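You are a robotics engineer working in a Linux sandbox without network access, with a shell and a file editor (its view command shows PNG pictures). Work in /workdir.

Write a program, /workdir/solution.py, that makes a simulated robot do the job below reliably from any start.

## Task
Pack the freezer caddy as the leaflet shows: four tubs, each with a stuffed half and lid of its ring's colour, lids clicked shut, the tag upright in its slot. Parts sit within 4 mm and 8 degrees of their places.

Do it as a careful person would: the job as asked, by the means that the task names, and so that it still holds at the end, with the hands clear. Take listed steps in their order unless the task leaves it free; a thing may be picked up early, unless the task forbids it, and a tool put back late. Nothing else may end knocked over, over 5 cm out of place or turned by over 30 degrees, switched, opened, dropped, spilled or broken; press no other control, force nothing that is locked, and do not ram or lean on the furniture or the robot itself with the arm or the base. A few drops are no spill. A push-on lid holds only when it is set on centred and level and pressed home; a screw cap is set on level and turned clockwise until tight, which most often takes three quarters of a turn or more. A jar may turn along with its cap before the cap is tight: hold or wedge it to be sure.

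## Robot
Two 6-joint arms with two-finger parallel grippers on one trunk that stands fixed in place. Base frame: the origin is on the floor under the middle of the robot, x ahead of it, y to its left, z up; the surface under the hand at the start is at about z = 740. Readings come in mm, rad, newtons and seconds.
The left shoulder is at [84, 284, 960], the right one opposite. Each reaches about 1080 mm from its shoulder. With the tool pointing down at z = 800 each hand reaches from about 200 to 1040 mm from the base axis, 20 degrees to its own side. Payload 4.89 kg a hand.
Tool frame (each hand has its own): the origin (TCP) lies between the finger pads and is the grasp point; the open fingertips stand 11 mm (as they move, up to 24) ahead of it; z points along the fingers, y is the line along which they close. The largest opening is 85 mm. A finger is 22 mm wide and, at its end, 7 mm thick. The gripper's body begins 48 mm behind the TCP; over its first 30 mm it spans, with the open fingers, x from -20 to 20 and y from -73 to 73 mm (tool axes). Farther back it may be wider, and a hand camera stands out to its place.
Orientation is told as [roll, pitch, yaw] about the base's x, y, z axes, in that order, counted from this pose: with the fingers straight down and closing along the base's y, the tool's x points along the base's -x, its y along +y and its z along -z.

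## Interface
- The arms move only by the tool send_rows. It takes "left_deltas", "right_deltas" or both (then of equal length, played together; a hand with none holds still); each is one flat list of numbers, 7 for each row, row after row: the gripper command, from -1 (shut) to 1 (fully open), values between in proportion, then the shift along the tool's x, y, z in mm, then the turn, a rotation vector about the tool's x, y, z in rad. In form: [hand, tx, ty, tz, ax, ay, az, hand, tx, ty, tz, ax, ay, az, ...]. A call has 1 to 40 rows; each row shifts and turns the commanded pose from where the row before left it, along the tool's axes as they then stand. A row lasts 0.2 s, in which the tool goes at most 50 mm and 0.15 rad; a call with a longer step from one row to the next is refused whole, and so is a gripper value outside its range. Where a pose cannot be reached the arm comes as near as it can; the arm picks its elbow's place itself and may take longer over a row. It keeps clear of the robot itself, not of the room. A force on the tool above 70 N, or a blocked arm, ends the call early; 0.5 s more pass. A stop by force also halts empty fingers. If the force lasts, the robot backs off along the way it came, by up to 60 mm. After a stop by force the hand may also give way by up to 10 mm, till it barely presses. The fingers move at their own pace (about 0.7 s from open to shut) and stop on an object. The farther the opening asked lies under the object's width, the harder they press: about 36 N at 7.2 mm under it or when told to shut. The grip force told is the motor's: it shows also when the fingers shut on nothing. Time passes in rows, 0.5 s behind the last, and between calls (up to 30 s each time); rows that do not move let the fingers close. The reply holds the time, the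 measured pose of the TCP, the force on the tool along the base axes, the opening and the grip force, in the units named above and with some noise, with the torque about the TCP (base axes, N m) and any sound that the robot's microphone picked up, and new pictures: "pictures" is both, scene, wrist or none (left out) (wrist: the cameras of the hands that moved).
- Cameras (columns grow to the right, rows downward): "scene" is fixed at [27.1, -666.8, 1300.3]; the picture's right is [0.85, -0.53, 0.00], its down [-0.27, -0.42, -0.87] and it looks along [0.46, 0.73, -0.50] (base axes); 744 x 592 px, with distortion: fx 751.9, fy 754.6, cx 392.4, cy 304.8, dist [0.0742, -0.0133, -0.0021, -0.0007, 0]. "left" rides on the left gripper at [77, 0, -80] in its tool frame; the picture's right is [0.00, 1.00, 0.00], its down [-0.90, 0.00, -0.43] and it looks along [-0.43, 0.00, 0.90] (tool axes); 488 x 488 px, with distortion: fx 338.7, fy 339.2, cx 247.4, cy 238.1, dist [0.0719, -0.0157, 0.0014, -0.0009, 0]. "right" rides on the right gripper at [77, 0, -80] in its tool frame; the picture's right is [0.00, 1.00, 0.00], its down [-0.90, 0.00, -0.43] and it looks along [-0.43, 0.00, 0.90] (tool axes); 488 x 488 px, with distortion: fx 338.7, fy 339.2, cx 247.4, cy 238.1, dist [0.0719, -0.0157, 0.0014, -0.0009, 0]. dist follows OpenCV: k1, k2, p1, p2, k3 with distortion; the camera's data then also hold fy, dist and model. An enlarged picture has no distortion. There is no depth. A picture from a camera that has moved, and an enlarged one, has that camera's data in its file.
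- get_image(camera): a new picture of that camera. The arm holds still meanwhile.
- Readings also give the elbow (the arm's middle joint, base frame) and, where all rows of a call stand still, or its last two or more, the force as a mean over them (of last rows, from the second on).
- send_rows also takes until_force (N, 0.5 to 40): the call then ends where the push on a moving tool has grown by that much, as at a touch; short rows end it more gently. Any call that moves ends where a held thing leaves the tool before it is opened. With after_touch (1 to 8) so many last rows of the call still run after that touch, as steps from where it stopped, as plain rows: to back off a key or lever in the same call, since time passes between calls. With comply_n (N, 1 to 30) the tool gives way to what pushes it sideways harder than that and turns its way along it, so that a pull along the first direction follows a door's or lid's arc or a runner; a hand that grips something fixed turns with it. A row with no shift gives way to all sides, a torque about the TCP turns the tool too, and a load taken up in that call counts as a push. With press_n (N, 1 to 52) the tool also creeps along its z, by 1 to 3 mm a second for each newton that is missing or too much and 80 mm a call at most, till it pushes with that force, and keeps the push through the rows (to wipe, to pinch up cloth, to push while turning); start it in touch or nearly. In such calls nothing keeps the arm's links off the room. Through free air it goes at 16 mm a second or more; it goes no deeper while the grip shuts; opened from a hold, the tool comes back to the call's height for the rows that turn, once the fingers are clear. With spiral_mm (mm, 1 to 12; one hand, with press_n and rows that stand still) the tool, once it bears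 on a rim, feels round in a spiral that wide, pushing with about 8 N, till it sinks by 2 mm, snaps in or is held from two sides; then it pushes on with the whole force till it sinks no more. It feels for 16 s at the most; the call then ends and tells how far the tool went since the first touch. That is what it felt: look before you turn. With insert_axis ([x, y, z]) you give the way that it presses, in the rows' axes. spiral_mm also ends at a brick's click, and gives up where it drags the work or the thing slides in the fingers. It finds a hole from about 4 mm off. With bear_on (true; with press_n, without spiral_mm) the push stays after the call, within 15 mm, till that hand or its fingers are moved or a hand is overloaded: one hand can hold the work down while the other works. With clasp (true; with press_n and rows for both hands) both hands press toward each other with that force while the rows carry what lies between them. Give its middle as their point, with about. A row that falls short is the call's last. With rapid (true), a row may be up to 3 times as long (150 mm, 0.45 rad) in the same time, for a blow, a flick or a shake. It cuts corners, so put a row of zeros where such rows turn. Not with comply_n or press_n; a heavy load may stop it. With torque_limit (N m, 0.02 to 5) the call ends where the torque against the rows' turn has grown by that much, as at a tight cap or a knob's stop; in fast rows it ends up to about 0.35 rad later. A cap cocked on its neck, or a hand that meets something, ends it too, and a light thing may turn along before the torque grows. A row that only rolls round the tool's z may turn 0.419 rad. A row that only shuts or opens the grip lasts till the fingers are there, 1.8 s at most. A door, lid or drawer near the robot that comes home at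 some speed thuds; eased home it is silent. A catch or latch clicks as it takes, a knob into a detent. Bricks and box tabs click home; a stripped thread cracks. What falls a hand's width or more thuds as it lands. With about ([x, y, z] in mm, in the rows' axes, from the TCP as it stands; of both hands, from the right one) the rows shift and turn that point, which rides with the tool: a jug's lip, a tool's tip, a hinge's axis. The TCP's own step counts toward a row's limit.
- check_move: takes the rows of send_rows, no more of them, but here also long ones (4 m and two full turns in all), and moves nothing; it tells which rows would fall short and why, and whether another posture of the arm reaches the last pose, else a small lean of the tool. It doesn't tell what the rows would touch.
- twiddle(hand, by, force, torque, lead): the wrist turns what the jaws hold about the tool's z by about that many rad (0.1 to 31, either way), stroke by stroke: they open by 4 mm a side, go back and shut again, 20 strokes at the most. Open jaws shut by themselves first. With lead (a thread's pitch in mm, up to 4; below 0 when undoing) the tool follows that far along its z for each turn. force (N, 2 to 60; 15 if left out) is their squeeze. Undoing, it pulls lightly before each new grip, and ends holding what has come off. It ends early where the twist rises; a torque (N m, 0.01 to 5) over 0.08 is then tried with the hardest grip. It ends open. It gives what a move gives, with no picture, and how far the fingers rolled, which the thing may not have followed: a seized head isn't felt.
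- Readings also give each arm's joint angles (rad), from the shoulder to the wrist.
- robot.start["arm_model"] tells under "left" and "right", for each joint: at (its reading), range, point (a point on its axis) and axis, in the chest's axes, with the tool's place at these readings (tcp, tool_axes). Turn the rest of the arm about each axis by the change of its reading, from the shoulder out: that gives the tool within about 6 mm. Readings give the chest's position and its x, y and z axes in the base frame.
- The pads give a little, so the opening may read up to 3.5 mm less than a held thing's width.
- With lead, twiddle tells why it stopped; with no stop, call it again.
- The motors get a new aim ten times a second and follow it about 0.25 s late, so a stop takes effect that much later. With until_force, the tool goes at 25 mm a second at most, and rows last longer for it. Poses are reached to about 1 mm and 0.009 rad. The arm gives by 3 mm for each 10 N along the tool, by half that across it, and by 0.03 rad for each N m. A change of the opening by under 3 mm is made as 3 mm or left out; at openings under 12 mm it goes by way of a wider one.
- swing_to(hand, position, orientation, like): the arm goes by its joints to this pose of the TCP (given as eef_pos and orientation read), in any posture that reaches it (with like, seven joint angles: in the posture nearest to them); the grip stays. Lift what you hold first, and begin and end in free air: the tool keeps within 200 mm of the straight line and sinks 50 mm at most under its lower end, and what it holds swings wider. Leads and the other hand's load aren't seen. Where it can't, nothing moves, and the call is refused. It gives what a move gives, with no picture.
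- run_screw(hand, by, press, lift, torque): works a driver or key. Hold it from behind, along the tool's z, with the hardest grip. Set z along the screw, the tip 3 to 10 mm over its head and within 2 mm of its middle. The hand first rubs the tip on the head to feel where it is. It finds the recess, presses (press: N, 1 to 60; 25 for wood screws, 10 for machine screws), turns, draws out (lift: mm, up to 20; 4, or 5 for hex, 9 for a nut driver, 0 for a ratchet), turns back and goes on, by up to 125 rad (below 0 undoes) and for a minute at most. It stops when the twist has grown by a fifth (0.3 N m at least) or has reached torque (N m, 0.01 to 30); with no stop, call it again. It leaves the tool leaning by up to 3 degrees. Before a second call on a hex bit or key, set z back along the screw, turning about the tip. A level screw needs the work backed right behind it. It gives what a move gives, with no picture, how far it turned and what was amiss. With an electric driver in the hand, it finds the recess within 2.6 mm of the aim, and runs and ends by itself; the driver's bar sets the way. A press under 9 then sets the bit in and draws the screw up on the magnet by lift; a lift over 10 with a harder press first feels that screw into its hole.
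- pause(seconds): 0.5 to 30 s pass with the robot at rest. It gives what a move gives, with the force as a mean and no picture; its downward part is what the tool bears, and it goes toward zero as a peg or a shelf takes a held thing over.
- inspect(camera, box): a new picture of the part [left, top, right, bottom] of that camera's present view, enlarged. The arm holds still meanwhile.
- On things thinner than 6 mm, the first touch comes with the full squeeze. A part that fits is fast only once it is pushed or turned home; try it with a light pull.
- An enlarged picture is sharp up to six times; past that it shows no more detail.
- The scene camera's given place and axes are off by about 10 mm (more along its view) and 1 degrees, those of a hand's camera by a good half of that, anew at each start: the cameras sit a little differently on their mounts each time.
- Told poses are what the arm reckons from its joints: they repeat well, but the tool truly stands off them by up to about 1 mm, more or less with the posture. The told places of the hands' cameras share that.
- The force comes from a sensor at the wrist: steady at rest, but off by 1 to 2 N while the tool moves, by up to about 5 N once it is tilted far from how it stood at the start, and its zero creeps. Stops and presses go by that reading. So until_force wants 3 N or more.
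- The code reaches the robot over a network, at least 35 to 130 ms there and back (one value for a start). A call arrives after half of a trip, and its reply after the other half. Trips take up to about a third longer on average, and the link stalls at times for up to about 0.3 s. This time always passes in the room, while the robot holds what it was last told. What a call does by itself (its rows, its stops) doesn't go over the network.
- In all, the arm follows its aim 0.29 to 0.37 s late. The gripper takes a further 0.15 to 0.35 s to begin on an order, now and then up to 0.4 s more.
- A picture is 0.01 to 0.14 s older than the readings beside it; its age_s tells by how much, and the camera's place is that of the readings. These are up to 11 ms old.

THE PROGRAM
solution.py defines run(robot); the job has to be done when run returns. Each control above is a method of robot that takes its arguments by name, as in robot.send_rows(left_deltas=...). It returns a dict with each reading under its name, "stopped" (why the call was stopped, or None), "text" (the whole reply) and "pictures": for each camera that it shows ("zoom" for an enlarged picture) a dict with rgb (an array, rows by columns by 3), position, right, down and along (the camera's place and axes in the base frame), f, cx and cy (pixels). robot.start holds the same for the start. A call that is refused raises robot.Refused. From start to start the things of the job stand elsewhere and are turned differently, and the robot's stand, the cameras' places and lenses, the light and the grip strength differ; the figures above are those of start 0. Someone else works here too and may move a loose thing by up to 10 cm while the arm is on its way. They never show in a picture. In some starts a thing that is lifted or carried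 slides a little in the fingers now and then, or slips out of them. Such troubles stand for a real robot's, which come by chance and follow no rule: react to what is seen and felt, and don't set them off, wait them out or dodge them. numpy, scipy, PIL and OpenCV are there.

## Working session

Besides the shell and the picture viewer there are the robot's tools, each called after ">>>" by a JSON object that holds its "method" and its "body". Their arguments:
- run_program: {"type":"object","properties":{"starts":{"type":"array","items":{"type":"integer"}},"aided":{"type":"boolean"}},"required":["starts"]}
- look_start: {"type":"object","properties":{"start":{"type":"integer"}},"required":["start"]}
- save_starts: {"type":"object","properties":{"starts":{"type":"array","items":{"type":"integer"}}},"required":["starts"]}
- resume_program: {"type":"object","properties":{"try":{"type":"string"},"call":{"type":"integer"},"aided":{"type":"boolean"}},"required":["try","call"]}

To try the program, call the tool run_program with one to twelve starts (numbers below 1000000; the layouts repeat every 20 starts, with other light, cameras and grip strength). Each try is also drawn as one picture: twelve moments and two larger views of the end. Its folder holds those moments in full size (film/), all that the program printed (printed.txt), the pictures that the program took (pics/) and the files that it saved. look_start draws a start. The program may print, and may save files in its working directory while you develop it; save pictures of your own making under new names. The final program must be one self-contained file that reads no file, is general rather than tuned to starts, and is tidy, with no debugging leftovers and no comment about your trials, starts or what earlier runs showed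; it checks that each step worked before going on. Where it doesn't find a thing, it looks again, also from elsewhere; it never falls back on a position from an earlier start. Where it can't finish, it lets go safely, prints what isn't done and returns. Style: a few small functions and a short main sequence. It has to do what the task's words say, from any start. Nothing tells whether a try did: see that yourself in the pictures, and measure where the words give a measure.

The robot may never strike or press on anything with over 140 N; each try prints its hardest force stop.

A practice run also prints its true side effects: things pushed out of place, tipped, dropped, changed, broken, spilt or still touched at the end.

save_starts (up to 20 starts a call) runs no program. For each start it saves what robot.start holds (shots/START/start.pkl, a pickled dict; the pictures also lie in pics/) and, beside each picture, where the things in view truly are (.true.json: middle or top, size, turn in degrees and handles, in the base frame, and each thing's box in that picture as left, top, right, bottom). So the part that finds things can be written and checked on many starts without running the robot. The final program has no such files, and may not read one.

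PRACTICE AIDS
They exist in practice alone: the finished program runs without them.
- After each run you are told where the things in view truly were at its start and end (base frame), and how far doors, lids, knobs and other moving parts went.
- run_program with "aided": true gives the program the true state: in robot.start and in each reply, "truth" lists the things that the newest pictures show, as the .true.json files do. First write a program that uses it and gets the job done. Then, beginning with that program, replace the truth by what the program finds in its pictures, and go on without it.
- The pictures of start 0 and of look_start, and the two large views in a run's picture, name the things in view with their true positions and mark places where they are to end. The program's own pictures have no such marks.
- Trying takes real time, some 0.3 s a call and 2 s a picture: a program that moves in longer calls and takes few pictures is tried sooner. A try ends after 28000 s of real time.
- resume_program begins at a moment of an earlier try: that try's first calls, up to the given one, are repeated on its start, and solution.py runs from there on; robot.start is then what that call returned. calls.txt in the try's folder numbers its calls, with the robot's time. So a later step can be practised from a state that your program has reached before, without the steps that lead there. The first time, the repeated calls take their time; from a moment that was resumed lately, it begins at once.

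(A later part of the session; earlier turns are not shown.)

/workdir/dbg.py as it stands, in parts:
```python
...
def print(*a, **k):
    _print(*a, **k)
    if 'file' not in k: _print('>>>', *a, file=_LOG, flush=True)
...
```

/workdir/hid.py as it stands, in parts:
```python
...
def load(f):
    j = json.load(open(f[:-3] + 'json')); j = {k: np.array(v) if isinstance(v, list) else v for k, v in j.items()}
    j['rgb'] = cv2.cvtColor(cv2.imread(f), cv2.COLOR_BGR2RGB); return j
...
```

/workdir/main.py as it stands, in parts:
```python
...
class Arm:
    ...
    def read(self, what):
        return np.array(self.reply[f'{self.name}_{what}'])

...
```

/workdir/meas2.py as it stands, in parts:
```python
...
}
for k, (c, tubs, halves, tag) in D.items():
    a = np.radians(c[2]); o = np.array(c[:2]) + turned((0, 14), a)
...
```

View /workdir/my/miss.png

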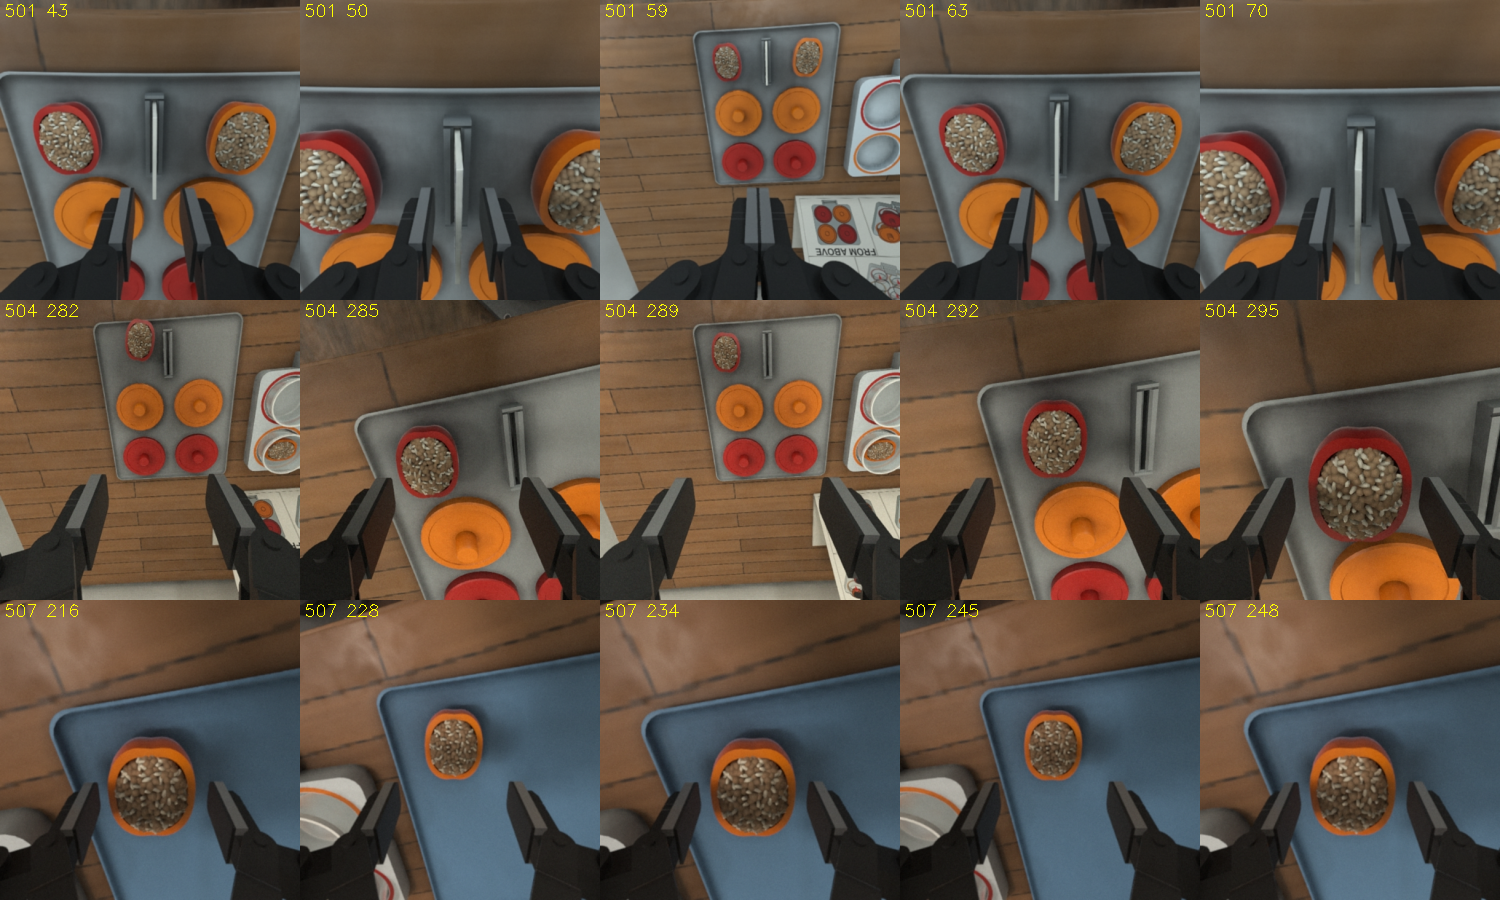

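>>> {"method": "run_program", "body": {"starts": [512,513,514,515,516,517,518,519]}}

```text
start 512: the program ran to its end; ended at 545 s after 396 calls; force stops 0; side effects: none; picture: runs/030_start512/film.png
truly, at the start (base frame, mm): freezer caddy middle [585.0, 137.0, 753.0], turned 94.0 degrees; freezer tub middle [647.0, 535.0, 770.0], turned -78.0 degrees; red stuffed half middle [424.0, 505.0, 763.0], turned 20.0 degrees; freezer tub middle [672.0, 414.0, 770.0], turned -78.0 degrees; orange stuffed half middle [476.0, -103.0, 763.0], turned -2.0 degrees; freezer tub middle [529.0, 510.0, 770.0], turned -78.0 degrees; orange stuffed half middle [456.0, 352.0, 763.0], turned 3.0 degrees; freezer tub middle [555.0, 389.0, 770.0], turned -78.0 degrees; red stuffed half middle [485.0, -250.0, 763.0], turned 9.0 degrees; freezer tag middle [484.0, -176.0, 772.0], turned 4.0 degrees; red tub lid middle [700.0, -101.0, 759.0], turned -86.0 degrees; orange tub lid middle [580.0, -108.0, 759.0], turned -86.0 degrees; orange tub lid middle [588.0, -232.0, 759.0], turned -86.0 degrees; red tub lid middle [708.0, -224.0, 759.0], turned -86.0 degrees; grey lid tray middle [596.0, -169.0, 749.0], turned -86.0 degrees; blue tub tray middle [554.0, 452.0, 746.0], turned -78.0 degrees
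truly, at the end (base frame, mm): freezer caddy middle [586.0, 137.0, 753.0], turned 94.0 degrees; freezer tub middle [629.0, 84.0, 771.0], turned -65.0 degrees; red stuffed half middle [522.0, 76.0, 768.0], turned -85.0 degrees; freezer tub middle [622.0, 196.0, 771.0], turned -78.0 degrees; orange stuffed half middle [629.0, 86.0, 768.0], turned 94.0 degrees; freezer tub middle [522.0, 77.0, 771.0], turned -65.0 degrees; orange stuffed half middle [514.0, 188.0, 768.0], turned -85.0 degrees; freezer tub middle [514.0, 188.0, 771.0], turned -78.0 degrees; red stuffed half middle [622.0, 196.0, 768.0], turned 93.0 degrees; freezer tag middle [696.0, 145.0, 776.0], turned 94.0 degrees; red tub lid middle [622.0, 196.0, 805.0], turned -86.0 degrees; orange tub lid middle [514.0, 188.0, 805.0], turned -86.0 degrees; orange tub lid middle [629.0, 84.0, 805.0], turned -86.0 degrees; red tub lid middle [522.0, 77.0, 805.0], turned -86.0 degrees; blue tub tray middle [554.0, 452.0, 746.0], turned -78.0 degrees
The caddy is packed.

start 513: the program ran to its end; ended at 510 s after 387 calls; force stops 0; side effects: none; picture: runs/030_start513/film.png
truly, at the start (base frame, mm): freezer caddy middle [517.0, 56.0, 753.0], turned -89.0 degrees; freezer tub middle [636.0, 407.0, 770.0], turned -90.0 degrees; red stuffed half middle [411.0, 422.0, 763.0], turned 8.0 degrees; freezer tub middle [636.0, 283.0, 770.0], turned -90.0 degrees; orange stuffed half middle [425.0, -203.0, 763.0], turned -2.0 degrees; freezer tub middle [516.0, 407.0, 770.0], turned -90.0 degrees; orange stuffed half middle [412.0, 266.0, 763.0], turned -9.0 degrees; freezer tub middle [516.0, 283.0, 770.0], turned -90.0 degrees; freezer tag middle [434.0, -276.0, 772.0], turned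 4.0 degrees; red tub lid middle [650.0, -201.0, 759.0], turned -86.0 degrees; orange tub lid middle [530.0, -208.0, 759.0], turned -86.0 degrees; orange tub lid middle [538.0, -332.0, 759.0], turned -86.0 degrees; red tub lid middle [658.0, -324.0, 759.0], turned -86.0 degrees; blue tub tray middle [528.0, 345.0, 746.0], turned -90.0 degrees; grey lid tray middle [546.0, -269.0, 749.0], turned -86.0 degrees; freezer leaflet middle [850.0, 9.0, 873.0], turned -86.0 degrees
truly, at the end (base frame, mm): freezer caddy middle [517.0, 56.0, 753.0], turned -89.0 degrees; freezer tub middle [475.0, 110.0, 771.0], turned -89.0 degrees; red stuffed half middle [585.0, 110.0, 768.0], turned -88.0 degrees; freezer tub middle [478.0, -1.0, 771.0], turned -90.0 degrees; freezer tub middle [584.0, 111.0, 771.0], turned -91.0 degrees; freezer tub middle [587.0, 0.0, 771.0], turned -90.0 degrees; freezer tag middle [406.0, 54.0, 776.0], turned 91.0 degrees; red tub lid middle [478.0, -1.0, 805.0], turned -86.0 degrees; orange tub lid middle [587.0, 0.0, 805.0], turned -86.0 degrees; orange tub lid middle [475.0, 110.0, 805.0], turned -86.0 degrees; red tub lid middle [584.0, 111.0, 805.0], turned -86.0 degrees
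Missed the tub; looking again.
The caddy is packed.

start 514: the program ran to its end; ended at 554 s after 415 calls; force stops 0; side effects: none; picture: runs/030_start514/film.png
truly, at the start (base frame, mm): freezer caddy middle [559.0, 61.0, 753.0], turned 80.0 degrees; freezer tub middle [662.0, 424.0, 770.0], turned -89.0 degrees; red stuffed half middle [438.0, 437.0, 763.0], turned 9.0 degrees; freezer tub middle [679.0, 272.0, 770.0], turned -177.0 degrees; orange stuffed half middle [481.0, -160.0, 763.0], turned -5.0 degrees; freezer tub middle [542.0, 422.0, 770.0], turned -89.0 degrees; orange stuffed half middle [440.0, 281.0, 763.0], turned -8.0 degrees; freezer tub middle [544.0, 298.0, 770.0], turned -89.0 degrees; red stuffed half middle [468.0, -340.0, 763.0], turned -161.0 degrees; freezer tag middle [486.0, -234.0, 772.0], turned 1.0 degrees; red tub lid middle [705.0, -168.0, 759.0], turned -89.0 degrees; orange tub lid middle [585.0, -171.0, 759.0], turned -89.0 degrees; orange tub lid middle [587.0, -295.0, 759.0], turned -89.0 degrees; red tub lid middle [707.0, -292.0, 759.0], turned -89.0 degrees; grey lid tray middle [598.0, -232.0, 749.0], turned -89.0 degrees; blue tub tray middle [555.0, 360.0, 746.0], turned -89.0 degrees
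truly, at the end (base frame, mm): freezer caddy middle [560.0, 61.0, 753.0], turned 80.0 degrees; freezer tub middle [610.0, 108.0, 771.0], turned -88.0 degrees; freezer tub middle [591.0, -2.0, 771.0], turned -176.0 degrees; freezer tub middle [483.0, 18.0, 771.0], turned -63.0 degrees; orange stuffed half middle [504.0, 127.0, 768.0], turned -101.0 degrees; freezer tub middle [504.0, 127.0, 771.0], turned -89.0 degrees; freezer tag middle [669.0, 40.0, 776.0], turned 80.0 degrees; red tub lid middle [610.0, 108.0, 805.0], turned -85.0 degrees; orange tub lid middle [591.0, -2.0, 805.0], turned -89.0 degrees; orange tub lid middle [504.0, 127.0, 805.0], turned -89.0 degrees; red tub lid middle [483.0, 18.0, 805.0], turned -89.0 degrees; blue tub tray middle [555.0, 360.0, 746.0], turned -89.0 degrees
The tag did not go home; trying again.
Missed the tub; looking again.
The caddy is packed.

start 515: the program ran to its end; ended at 536 s after 395 calls; force stops 0; side effects: none; picture: runs/030_start515/film.png
truly, at the start (base frame, mm): freezer caddy middle [544.0, 32.0, 753.0], turned -88.0 degrees; freezer tub middle [605.0, 413.0, 770.0], turned -80.0 degrees; red stuffed half middle [382.0, 391.0, 763.0], turned 18.0 degrees; freezer tub middle [626.0, 291.0, 770.0], turned -80.0 degrees; orange stuffed half middle [422.0, -186.0, 763.0], turned -5.0 degrees; freezer tub middle [487.0, 392.0, 770.0], turned -80.0 degrees; orange stuffed half middle [408.0, 237.0, 763.0], turned 1.0 degrees; freezer tub middle [508.0, 270.0, 770.0], turned -80.0 degrees; red stuffed half middle [417.0, -362.0, 763.0], turned -21.0 degrees; freezer tag middle [427.0, -260.0, 772.0], turned 1.0 degrees; red tub lid middle [646.0, -194.0, 759.0], turned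 -89.0 degrees; orange tub lid middle [526.0, -196.0, 759.0], turned -89.0 degrees; orange tub lid middle [529.0, -320.0, 759.0], turned -89.0 degrees; red tub lid middle [649.0, -318.0, 759.0], turned -89.0 degrees; grey lid tray middle [539.0, -258.0, 749.0], turned -89.0 degrees; blue tub tray middle [509.0, 333.0, 746.0], turned -80.0 degrees
truly, at the end (base frame, mm): freezer caddy middle [545.0, 32.0, 753.0], turned -88.0 degrees; freezer tub middle [503.0, 87.0, 771.0], turned -80.0 degrees; red stuffed half middle [610.0, 89.0, 768.0], turned -89.0 degrees; freezer tub middle [611.0, 89.0, 771.0], turned -80.0 degrees; orange stuffed half middle [616.0, -21.0, 768.0], turned -88.0 degrees; freezer tub middle [616.0, -20.0, 771.0], turned -80.0 degrees; freezer tag middle [434.0, 28.0, 776.0], turned 92.0 degrees; red tub lid middle [611.0, 89.0, 805.0], turned -89.0 degrees; orange tub lid middle [616.0, -20.0, 805.0], turned -89.0 degrees; orange tub lid middle [503.0, 87.0, 805.0], turned -88.0 degrees; red tub lid middle [508.0, -24.0, 805.0], turned -89.0 degrees
Missed the half; looking again.
The caddy is packed.

start 516: the program ran to its end; ended at 521 s after 375 calls; force stops 0; side effects: none; picture: runs/030_start516/film.png
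truly, at the start (base frame, mm): freezer caddy middle [480.0, 18.0, 753.0], turned -91.0 degrees; freezer tub middle [566.0, 383.0, 770.0], turned -87.0 degrees; red stuffed half middle [342.0, 385.0, 763.0], turned 11.0 degrees; freezer tub middle [574.0, 259.0, 770.0], turned -87.0 degrees; orange stuffed half middle [354.0, -222.0, 763.0], turned 1.0 degrees; freezer tub middle [447.0, 375.0, 770.0], turned -87.0 degrees; orange stuffed half middle [351.0, 229.0, 763.0], turned -6.0 degrees; freezer tub middle [454.0, 252.0, 770.0], turned -87.0 degrees; red stuffed half middle [344.0, -367.0, 763.0], turned -99.0 degrees; freezer tag middle [367.0, -295.0, 772.0], turned 7.0 degrees; red tub lid middle [578.0, -208.0, 759.0], turned -83.0 degrees; orange tub lid middle [459.0, -222.0, 759.0], turned -83.0 degrees; orange tub lid middle [473.0, -345.0, 759.0], turned -83.0 degrees; red tub lid middle [592.0, -331.0, 759.0], turned -83.0 degrees; grey lid tray middle [478.0, -282.0, 749.0], turned -83.0 degrees; blue tub tray middle [462.0, 314.0, 746.0], turned -87.0 degrees
truly, at the end (base frame, mm): freezer caddy middle [480.0, 18.0, 753.0], turned -91.0 degrees; red stuffed half middle [549.0, 70.0, 768.0], turned -92.0 degrees; freezer tub middle [441.0, 75.0, 771.0], turned -57.0 degrees; freezer tub middle [548.0, 70.0, 771.0], turned -86.0 degrees; freezer tub middle [547.0, -38.0, 771.0], turned -86.0 degrees; freezer tag middle [369.0, 21.0, 776.0], turned 89.0 degrees; red tub lid middle [440.0, -36.0, 805.0], turned -83.0 degrees; orange tub lid middle [547.0, -38.0, 805.0], turned -84.0 degrees; orange tub lid middle [441.0, 75.0, 805.0], turned -83.0 degrees; red tub lid middle [548.0, 70.0, 805.0], turned -83.0 degrees
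The caddy is packed.

start 517: the program ran to its end; ended at 518 s after 402 calls; force stops 0; side effects: none; picture: runs/030_start517/film.png
truly, at the start (base frame, mm): freezer caddy middle [504.0, 90.0, 753.0], turned -86.0 degrees; freezer tub middle [596.0, 459.0, 770.0], turned -84.0 degrees; red stuffed half middle [371.0, 453.0, 763.0], turned 14.0 degrees; freezer tub middle [616.0, 347.0, 770.0], turned -3.0 degrees; orange stuffed half middle [426.0, -159.0, 763.0], turned -3.0 degrees; freezer tub middle [477.0, 447.0, 770.0], turned -84.0 degrees; orange stuffed half middle [387.0, 298.0, 763.0], turned -3.0 degrees; freezer tub middle [489.0, 324.0, 770.0], turned -84.0 degrees; red stuffed half middle [433.0, -307.0, 763.0], turned 8.0 degrees; freezer tag middle [433.0, -233.0, 772.0], turned 3.0 degrees; red tub lid middle [650.0, -161.0, 759.0], turned -87.0 degrees; orange tub lid middle [530.0, -167.0, 759.0], turned -87.0 degrees; orange tub lid middle [536.0, -291.0, 759.0], turned -87.0 degrees; red tub lid middle [656.0, -285.0, 759.0], turned -87.0 degrees; grey lid tray middle [545.0, -228.0, 749.0], turned -87.0 degrees; blue tub tray middle [495.0, 387.0, 746.0], turned -84.0 degrees
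truly, at the end (base frame, mm): freezer caddy middle [504.0, 90.0, 753.0], turned -86.0 degrees; freezer tub middle [459.0, 142.0, 771.0], turned -85.0 degrees; red stuffed half middle [571.0, 148.0, 768.0], turned -86.0 degrees; freezer tub middle [570.0, 148.0, 771.0], turned -78.0 degrees; freezer tub middle [577.0, 39.0, 771.0], turned -79.0 degrees; freezer tag middle [394.0, 83.0, 776.0], turned 94.0 degrees; red tub lid middle [467.0, 32.0, 805.0], turned -87.0 degrees; orange tub lid middle [459.0, 142.0, 805.0], turned -88.0 degrees; orange tub lid middle [577.0, 39.0, 805.0], turned -87.0 degrees; red tub lid middle [570.0, 148.0, 805.0], turned -87.0 degrees
The caddy is packed.

start 518: the program ran to its end; ended at 522 s after 382 calls; force stops 0; side effects: none; picture: runs/030_start518/film.png
truly, at the start (base frame, mm): freezer caddy middle [418.0, 55.0, 753.0], turned -92.0 degrees; freezer tub middle [537.0, 414.0, 770.0], turned -95.0 degrees; red stuffed half middle [315.0, 451.0, 763.0], turned 3.0 degrees; freezer tub middle [525.0, 291.0, 770.0], turned -95.0 degrees; orange stuffed half middle [325.0, -215.0, 763.0], turned -3.0 degrees; freezer tub middle [417.0, 425.0, 770.0], turned -95.0 degrees; orange stuffed half middle [300.0, 296.0, 763.0], turned -14.0 degrees; freezer tub middle [406.0, 302.0, 770.0], turned -95.0 degrees; red stuffed half middle [332.0, -363.0, 763.0], turned 8.0 degrees; freezer tag middle [332.0, -289.0, 772.0], turned 3.0 degrees; red tub lid middle [549.0, -216.0, 759.0], turned -87.0 degrees; orange tub lid middle [429.0, -222.0, 759.0], turned -87.0 degrees; orange tub lid middle [435.0, -346.0, 759.0], turned -87.0 degrees; red tub lid middle [555.0, -340.0, 759.0], turned -87.0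 degrees; freezer leaflet middle [738.0, 17.0, 873.0], turned -87.0 degrees; blue tub tray middle [423.0, 362.0, 746.0], turned -95.0 degrees
truly, at the end (base frame, mm): freezer caddy middle [418.0, 55.0, 753.0], turned -92.0 degrees; freezer tub middle [376.0, 1.0, 771.0], turned -96.0 degrees; red stuffed half middle [488.0, 107.0, 768.0], turned 88.0 degrees; freezer tub middle [381.0, 110.0, 771.0], turned -66.0 degrees; orange stuffed half middle [485.0, -3.0, 768.0], turned 87.0 degrees; freezer tub middle [485.0, -3.0, 771.0], turned -96.0 degrees; orange stuffed half middle [381.0, 110.0, 768.0], turned -91.0 degrees; freezer tub middle [487.0, 108.0, 771.0], turned -66.0 degrees; red stuffed half middle [377.0, 1.0, 768.0], turned 88.0 degrees; freezer tag middle [307.0, 59.0, 776.0], turned 88.0 degrees; red tub lid middle [376.0, 1.0, 805.0], turned -87.0 degrees; orange tub lid middle [485.0, -3.0, 805.0], turned -87.0 degrees; orange tub lid middle [381.0, 110.0, 805.0], turned -87.0 degrees; red tub lid middle [487.0, 108.0, 805.0], turned -87.0 degrees; blue tub tray middle [423.0, 362.0, 746.0], turned -95.0 degrees
The caddy is packed.

start 519: the program ran to its end; ended at 497 s after 382 calls; force stops 0; side effects: none; picture: runs/030_start519/film.png
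truly, at the start (base frame, mm): freezer caddy middle [523.0, 37.0, 753.0], turned -90.0 degrees; freezer tub middle [555.0, 434.0, 770.0], turned 41.0 degrees; freezer tub middle [591.0, 264.0, 770.0], turned 125.0 degrees; orange stuffed half middle [372.0, -199.0, 763.0], turned -4.0 degrees; freezer tub middle [438.0, 398.0, 770.0], turned -83.0 degrees; orange stuffed half middle [351.0, 247.0, 763.0], turned -2.0 degrees; freezer tub middle [452.0, 275.0, 770.0], turned -83.0 degrees; red stuffed half middle [378.0, -347.0, 763.0], turned 7.0 degrees; freezer tag middle [379.0, -273.0, 772.0], turned 2.0 degrees; red tub lid middle [597.0, -203.0, 759.0], turned -88.0 degrees; orange tub lid middle [477.0, -207.0, 759.0], turned -88.0 degrees; orange tub lid middle [481.0, -331.0, 759.0], turned -88.0 degrees; red tub lid middle [601.0, -326.0, 759.0], turned -88.0 degrees; freezer leaflet middle [785.0, 81.0, 873.0], turned -91.0 degrees; grey lid tray middle [491.0, -269.0, 749.0], turned -88.0 degrees; blue tub tray middle [457.0, 338.0, 746.0], turned -83.0 degrees
truly, at the end (base frame, mm): freezer caddy middle [523.0, 38.0, 753.0], turned -90.0 degrees; freezer tub middle [485.0, 94.0, 771.0], turned 43.0 degrees; red stuffed half middle [594.0, 93.0, 768.0], turned -90.0 degrees; freezer tub middle [484.0, -17.0, 771.0], turned 124.0 degrees; orange stuffed half middle [485.0, 94.0, 768.0], turned 90.0 degrees; freezer tub middle [592.0, -18.0, 771.0], turned -85.0 degrees; orange stuffed half middle [592.0, -19.0, 768.0], turned -88.0 degrees; freezer tub middle [593.0, 92.0, 771.0], turned -53.0 degrees; red stuffed half middle [484.0, -18.0, 768.0], turned 89.0 degrees; freezer tag middle [412.0, 40.0, 776.0], turned 90.0 degrees; red tub lid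 middle [593.0, 92.0, 805.0], turned -88.0 degrees; orange tub lid middle [592.0, -18.0, 805.0], turned -88.0 degrees; orange tub lid middle [485.0, 94.0, 805.0], turned -88.0 degrees; red tub lid middle [484.0, -17.0, 805.0], turned -88.0 degrees
The caddy is packed.
```

```bash
cd /workdir; python3 - <<'EOF'
s = open('meas2.py').read()
i, j = s.index('D = {'), s.index('for k, (c')
new = '''D = {
512: ((586,137,94), [(629,84),(622,196),(522,77),(514,188)], [(522,76,-85),(629,86,94),(514,188,-85),(622,196,93)], (696,145,94)),
513: ((517,56,-89), [(475,110),(478,-1),(584,111),(587,0)], [(585,110,-88)], (406,54,91)),
514: ((560,61,80), [(610,108),(591,-2),(483,18),(504,127)], [(504,127,-101)], (669,40,80)),
515: ((545,32,-88), [(503,87),(611,89),(616,-20),(508,-24)], [(610,89,-89),(616,-21,-88)], (434,28,92)),
516: ((480,18,-91), [(441,75),(548,70),(547,-38),(440,-36)], [(549,70,-92)], (369,21,89)),
517: ((504,90,-86), [(459,142),(570,148),(577,39),(467,32)], [(571,148,-86)], (394,83,94)),
518: ((418,55,-92), [(376,1),(381,110),(485,-3),(487,108)], [(488,107,88),(485,-3,87),(381,110,-91),(377,1,88)], (307,59,88)),
519: ((523,38,-90), [(485,94),(484,-17),(592,-18),(593,92)], [(594,93,-90),(485,94,90),(592,-19,-88),(484,-18,89)], (412,40,90)),
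}
'''
exec(s[:i] + new + s[j:])
EOF
python3 hid.py 030 "{512:(586,137,94),513:(517,56,-89),514:(560,61,80),515:(545,32,-88),516:(480,18,-91),517:(504,90,-86),518:(418,55,-92),519:(523,38,-90)}"
grep -c pause runs/030_*/calls.txt | tr '\n' ' '
python3 - <<'EOF'
import glob, json
for k, lo, hi in ((513, 60, 180), (514, 50, 200), (515, 165, 320)):
    out = []
    for f in sorted(glob.glob(f'/workdir/runs/030_start{k}/pics/*t.json')):
        n = int(f.split('/')[-1][:3])
        if lo <= n <= hi:
            p = json.load(open(f))['position']; out.append(f"{f.split('/')[-1][:3]}:{p[2]:.0f}")
    print(k, ' '.join(out))
EOF
cmp main.py solution.py && cmp solution.py runs/030_start519/solution.py && echo same
```

```text
512 tub/lid [1.2 1.3 0.4 0.9] half [1.4 1.3 0.9 1.3] deg 1 tag 0.8 0
513 tub/lid [1.1 1.3 1.2 2.4] half [2.4] deg 1 tag 0.1 0
514 tub/lid [1.1 2.2 0.8 1.4] half [1.4] deg 1 tag 1.8 0
515 tub/lid [1.4 0.3 1.3 1.1] half [1.1 1.2] deg 1 tag 0.1 0
516 tub/lid [1.3 2.  0.2 1. ] half [1.8] deg 1 tag 1.1 0
517 tub/lid [1.3 2.6 1.6 1. ] half [3.4] deg 0 tag 1.0 0
518 tub/lid [0.4 1.7 1.2 1. ] half [0.6 1.2 1.7 1. ] deg 1 tag 0.1 0
519 tub/lid [2.2 1.  1.4 2.2] half [3.  2.2 2.2 1.4] deg 2 tag 2.0 0
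runs/030_start512/calls.txt:0 runs/030_start513/calls.txt:0 runs/030_start514/calls.txt:1 runs/030_start515/calls.txt:0 runs/030_start516/calls.txt:0 runs/030_start517/calls.txt:0 runs/030_start518/calls.txt:0 runs/030_start519/calls.txt:0 513 069:983 072:1199 075:1200 079:943 082:1200 086:945 090:879 097:984 110:985 112:1199 115:944 120:879 126:985 136:984 139:1200 142:944 145:879 151:984 161:983 163:1201 167:943 170:879 176:984
514 053:983 062:984 069:902 087:983 090:1200 093:1199 096:944 100:879 106:983 116:984 119:1202 122:944 126:1199 129:945 132:879 138:984 148:984 151:1201 154:943 157:879 163:984 173:984 175:1202 179:945 182:879 188:984 198:984 200:1200
515 166:879 172:983 183:985 185:1199 188:931 192:865 195:1199 198:931 201:866 207:987 214:926 217:926 224:985 227:1198 230:932 234:865 240:984 243:926 245:926 252:984 255:1200 258:1199 261:930 264:866 270:983 273:925 280:984 282:1199 286:930 289:866 294:983 297:926 305:984 307:1198 310:925 313:860 319:983
same
```

View /workdir/my/hidden.png

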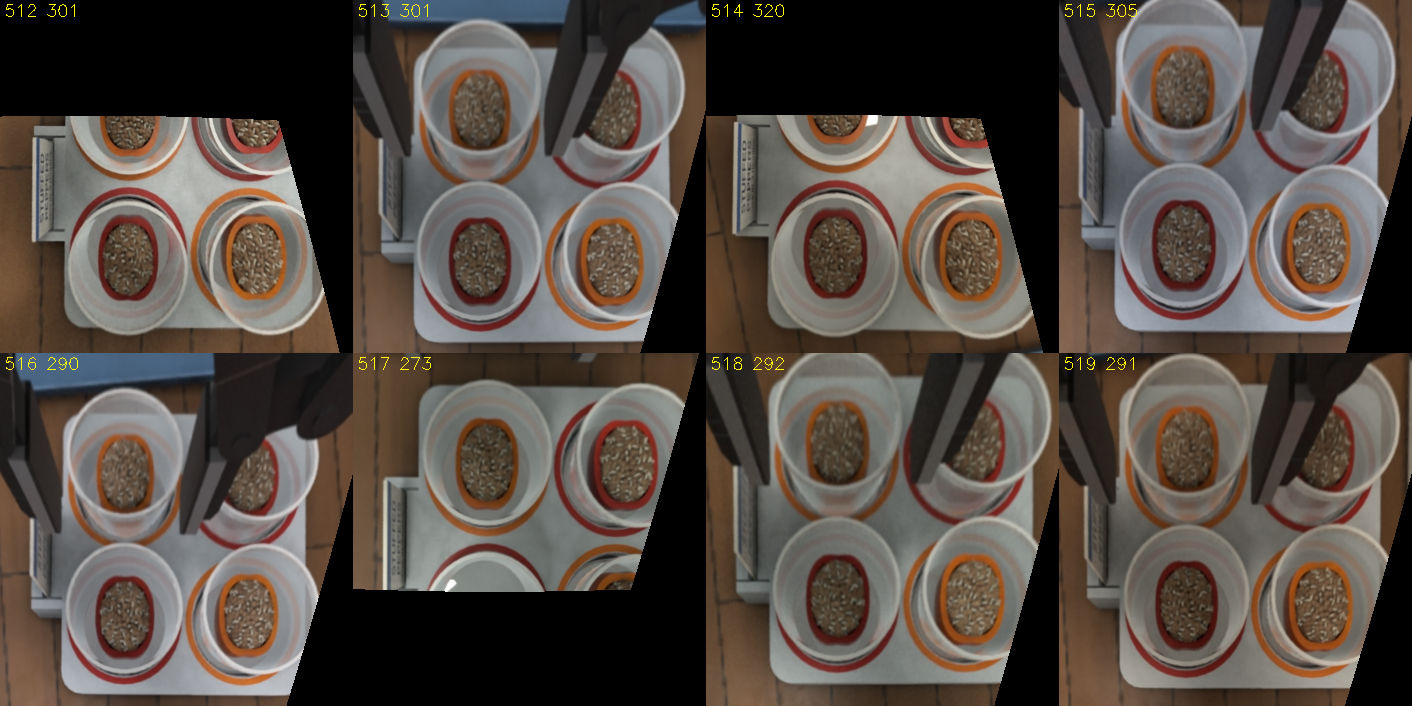

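```bash
cd /workdir; python3 - <<'EOF'
import cv2, numpy as np, glob, json
ns = [(int(f.split('/')[-1][:3]), round(json.load(open(f))['position'][2])) for f in sorted(glob.glob('runs/030_start517/pics/*t.json'))]
print([n for n in ns if 270 < n[0] < 345])
last = [n for n, z in ns if 273 < n < 345 and 975 < z < 990]
def t(k, n):
    im = cv2.resize(cv2.imread(glob.glob(f'runs/030_start{k}/pics/{n:03d}_*t.png')[0]), (300, 300), interpolation=cv2.INTER_AREA)
    cv2.putText(im, f'{k} {n}', (4, 16), 0, 0.55, (0, 255, 255), 1); return im
rows = [[(517, n) for n in (last + last)[:4]], [(513, 75), (513, 82), (514, 119), (514, 126)], [(515, 185), (515, 188), (515, 192), (515, 195)]]
cv2.imwrite('my/miss.png', np.vstack([np.hstack([t(*x) for x in r]) for r in rows]))
EOF
grep -B3 -A3 pause runs/030_start514/calls.txt | tr '\n' ';'
```

```text
[(273, 985), (275, 1200), (278, 931), (281, 865), (287, 984), (290, 925), (293, 926), (300, 984), (303, 1200), (306, 924), (309, 858), (314, 983), (317, 927), (322, 926), (334, 985), (336, 1200), (340, 924), (343, 859)]
237 331.6 s get_image;238 333.7 s send_rows;239 335.2 s send_rows;240 336.3 s pause;241 338.5 s send_rows;242 340.0 s send_rows;243 343.3 s send_rows;
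```

View /workdir/my/miss.png

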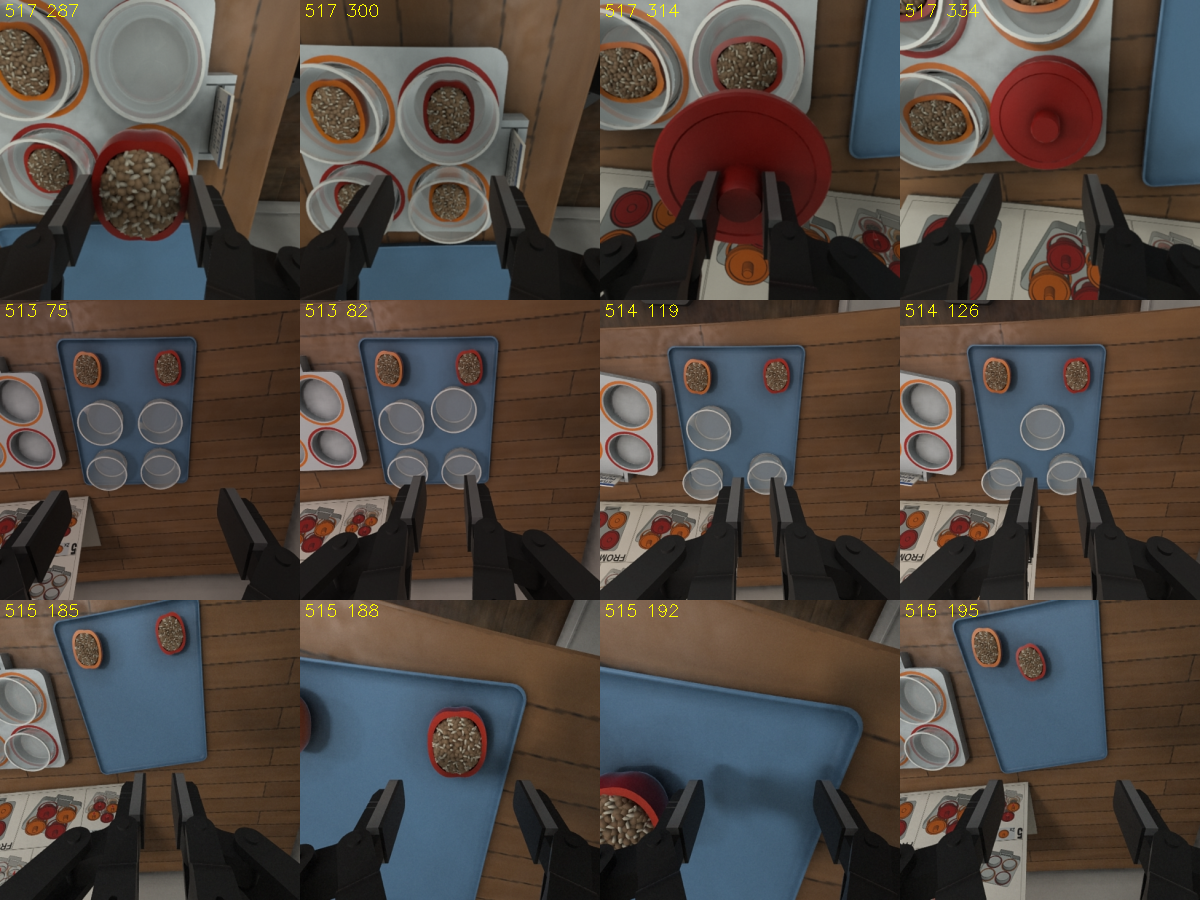

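```bash
cd /workdir; cmp solution.py runs/029_start500/solution.py && cmp solution.py runs/030_start519/solution.py && echo "identical to the tested file"; grep -n -i "open(\|pickle\|truth\|debug\|trial\|TODO" solution.py; awk 'length > 100' solution.py | wc -l; wc -l solution.py
```

```text
identical to the tested file
0
799 solution.py
```

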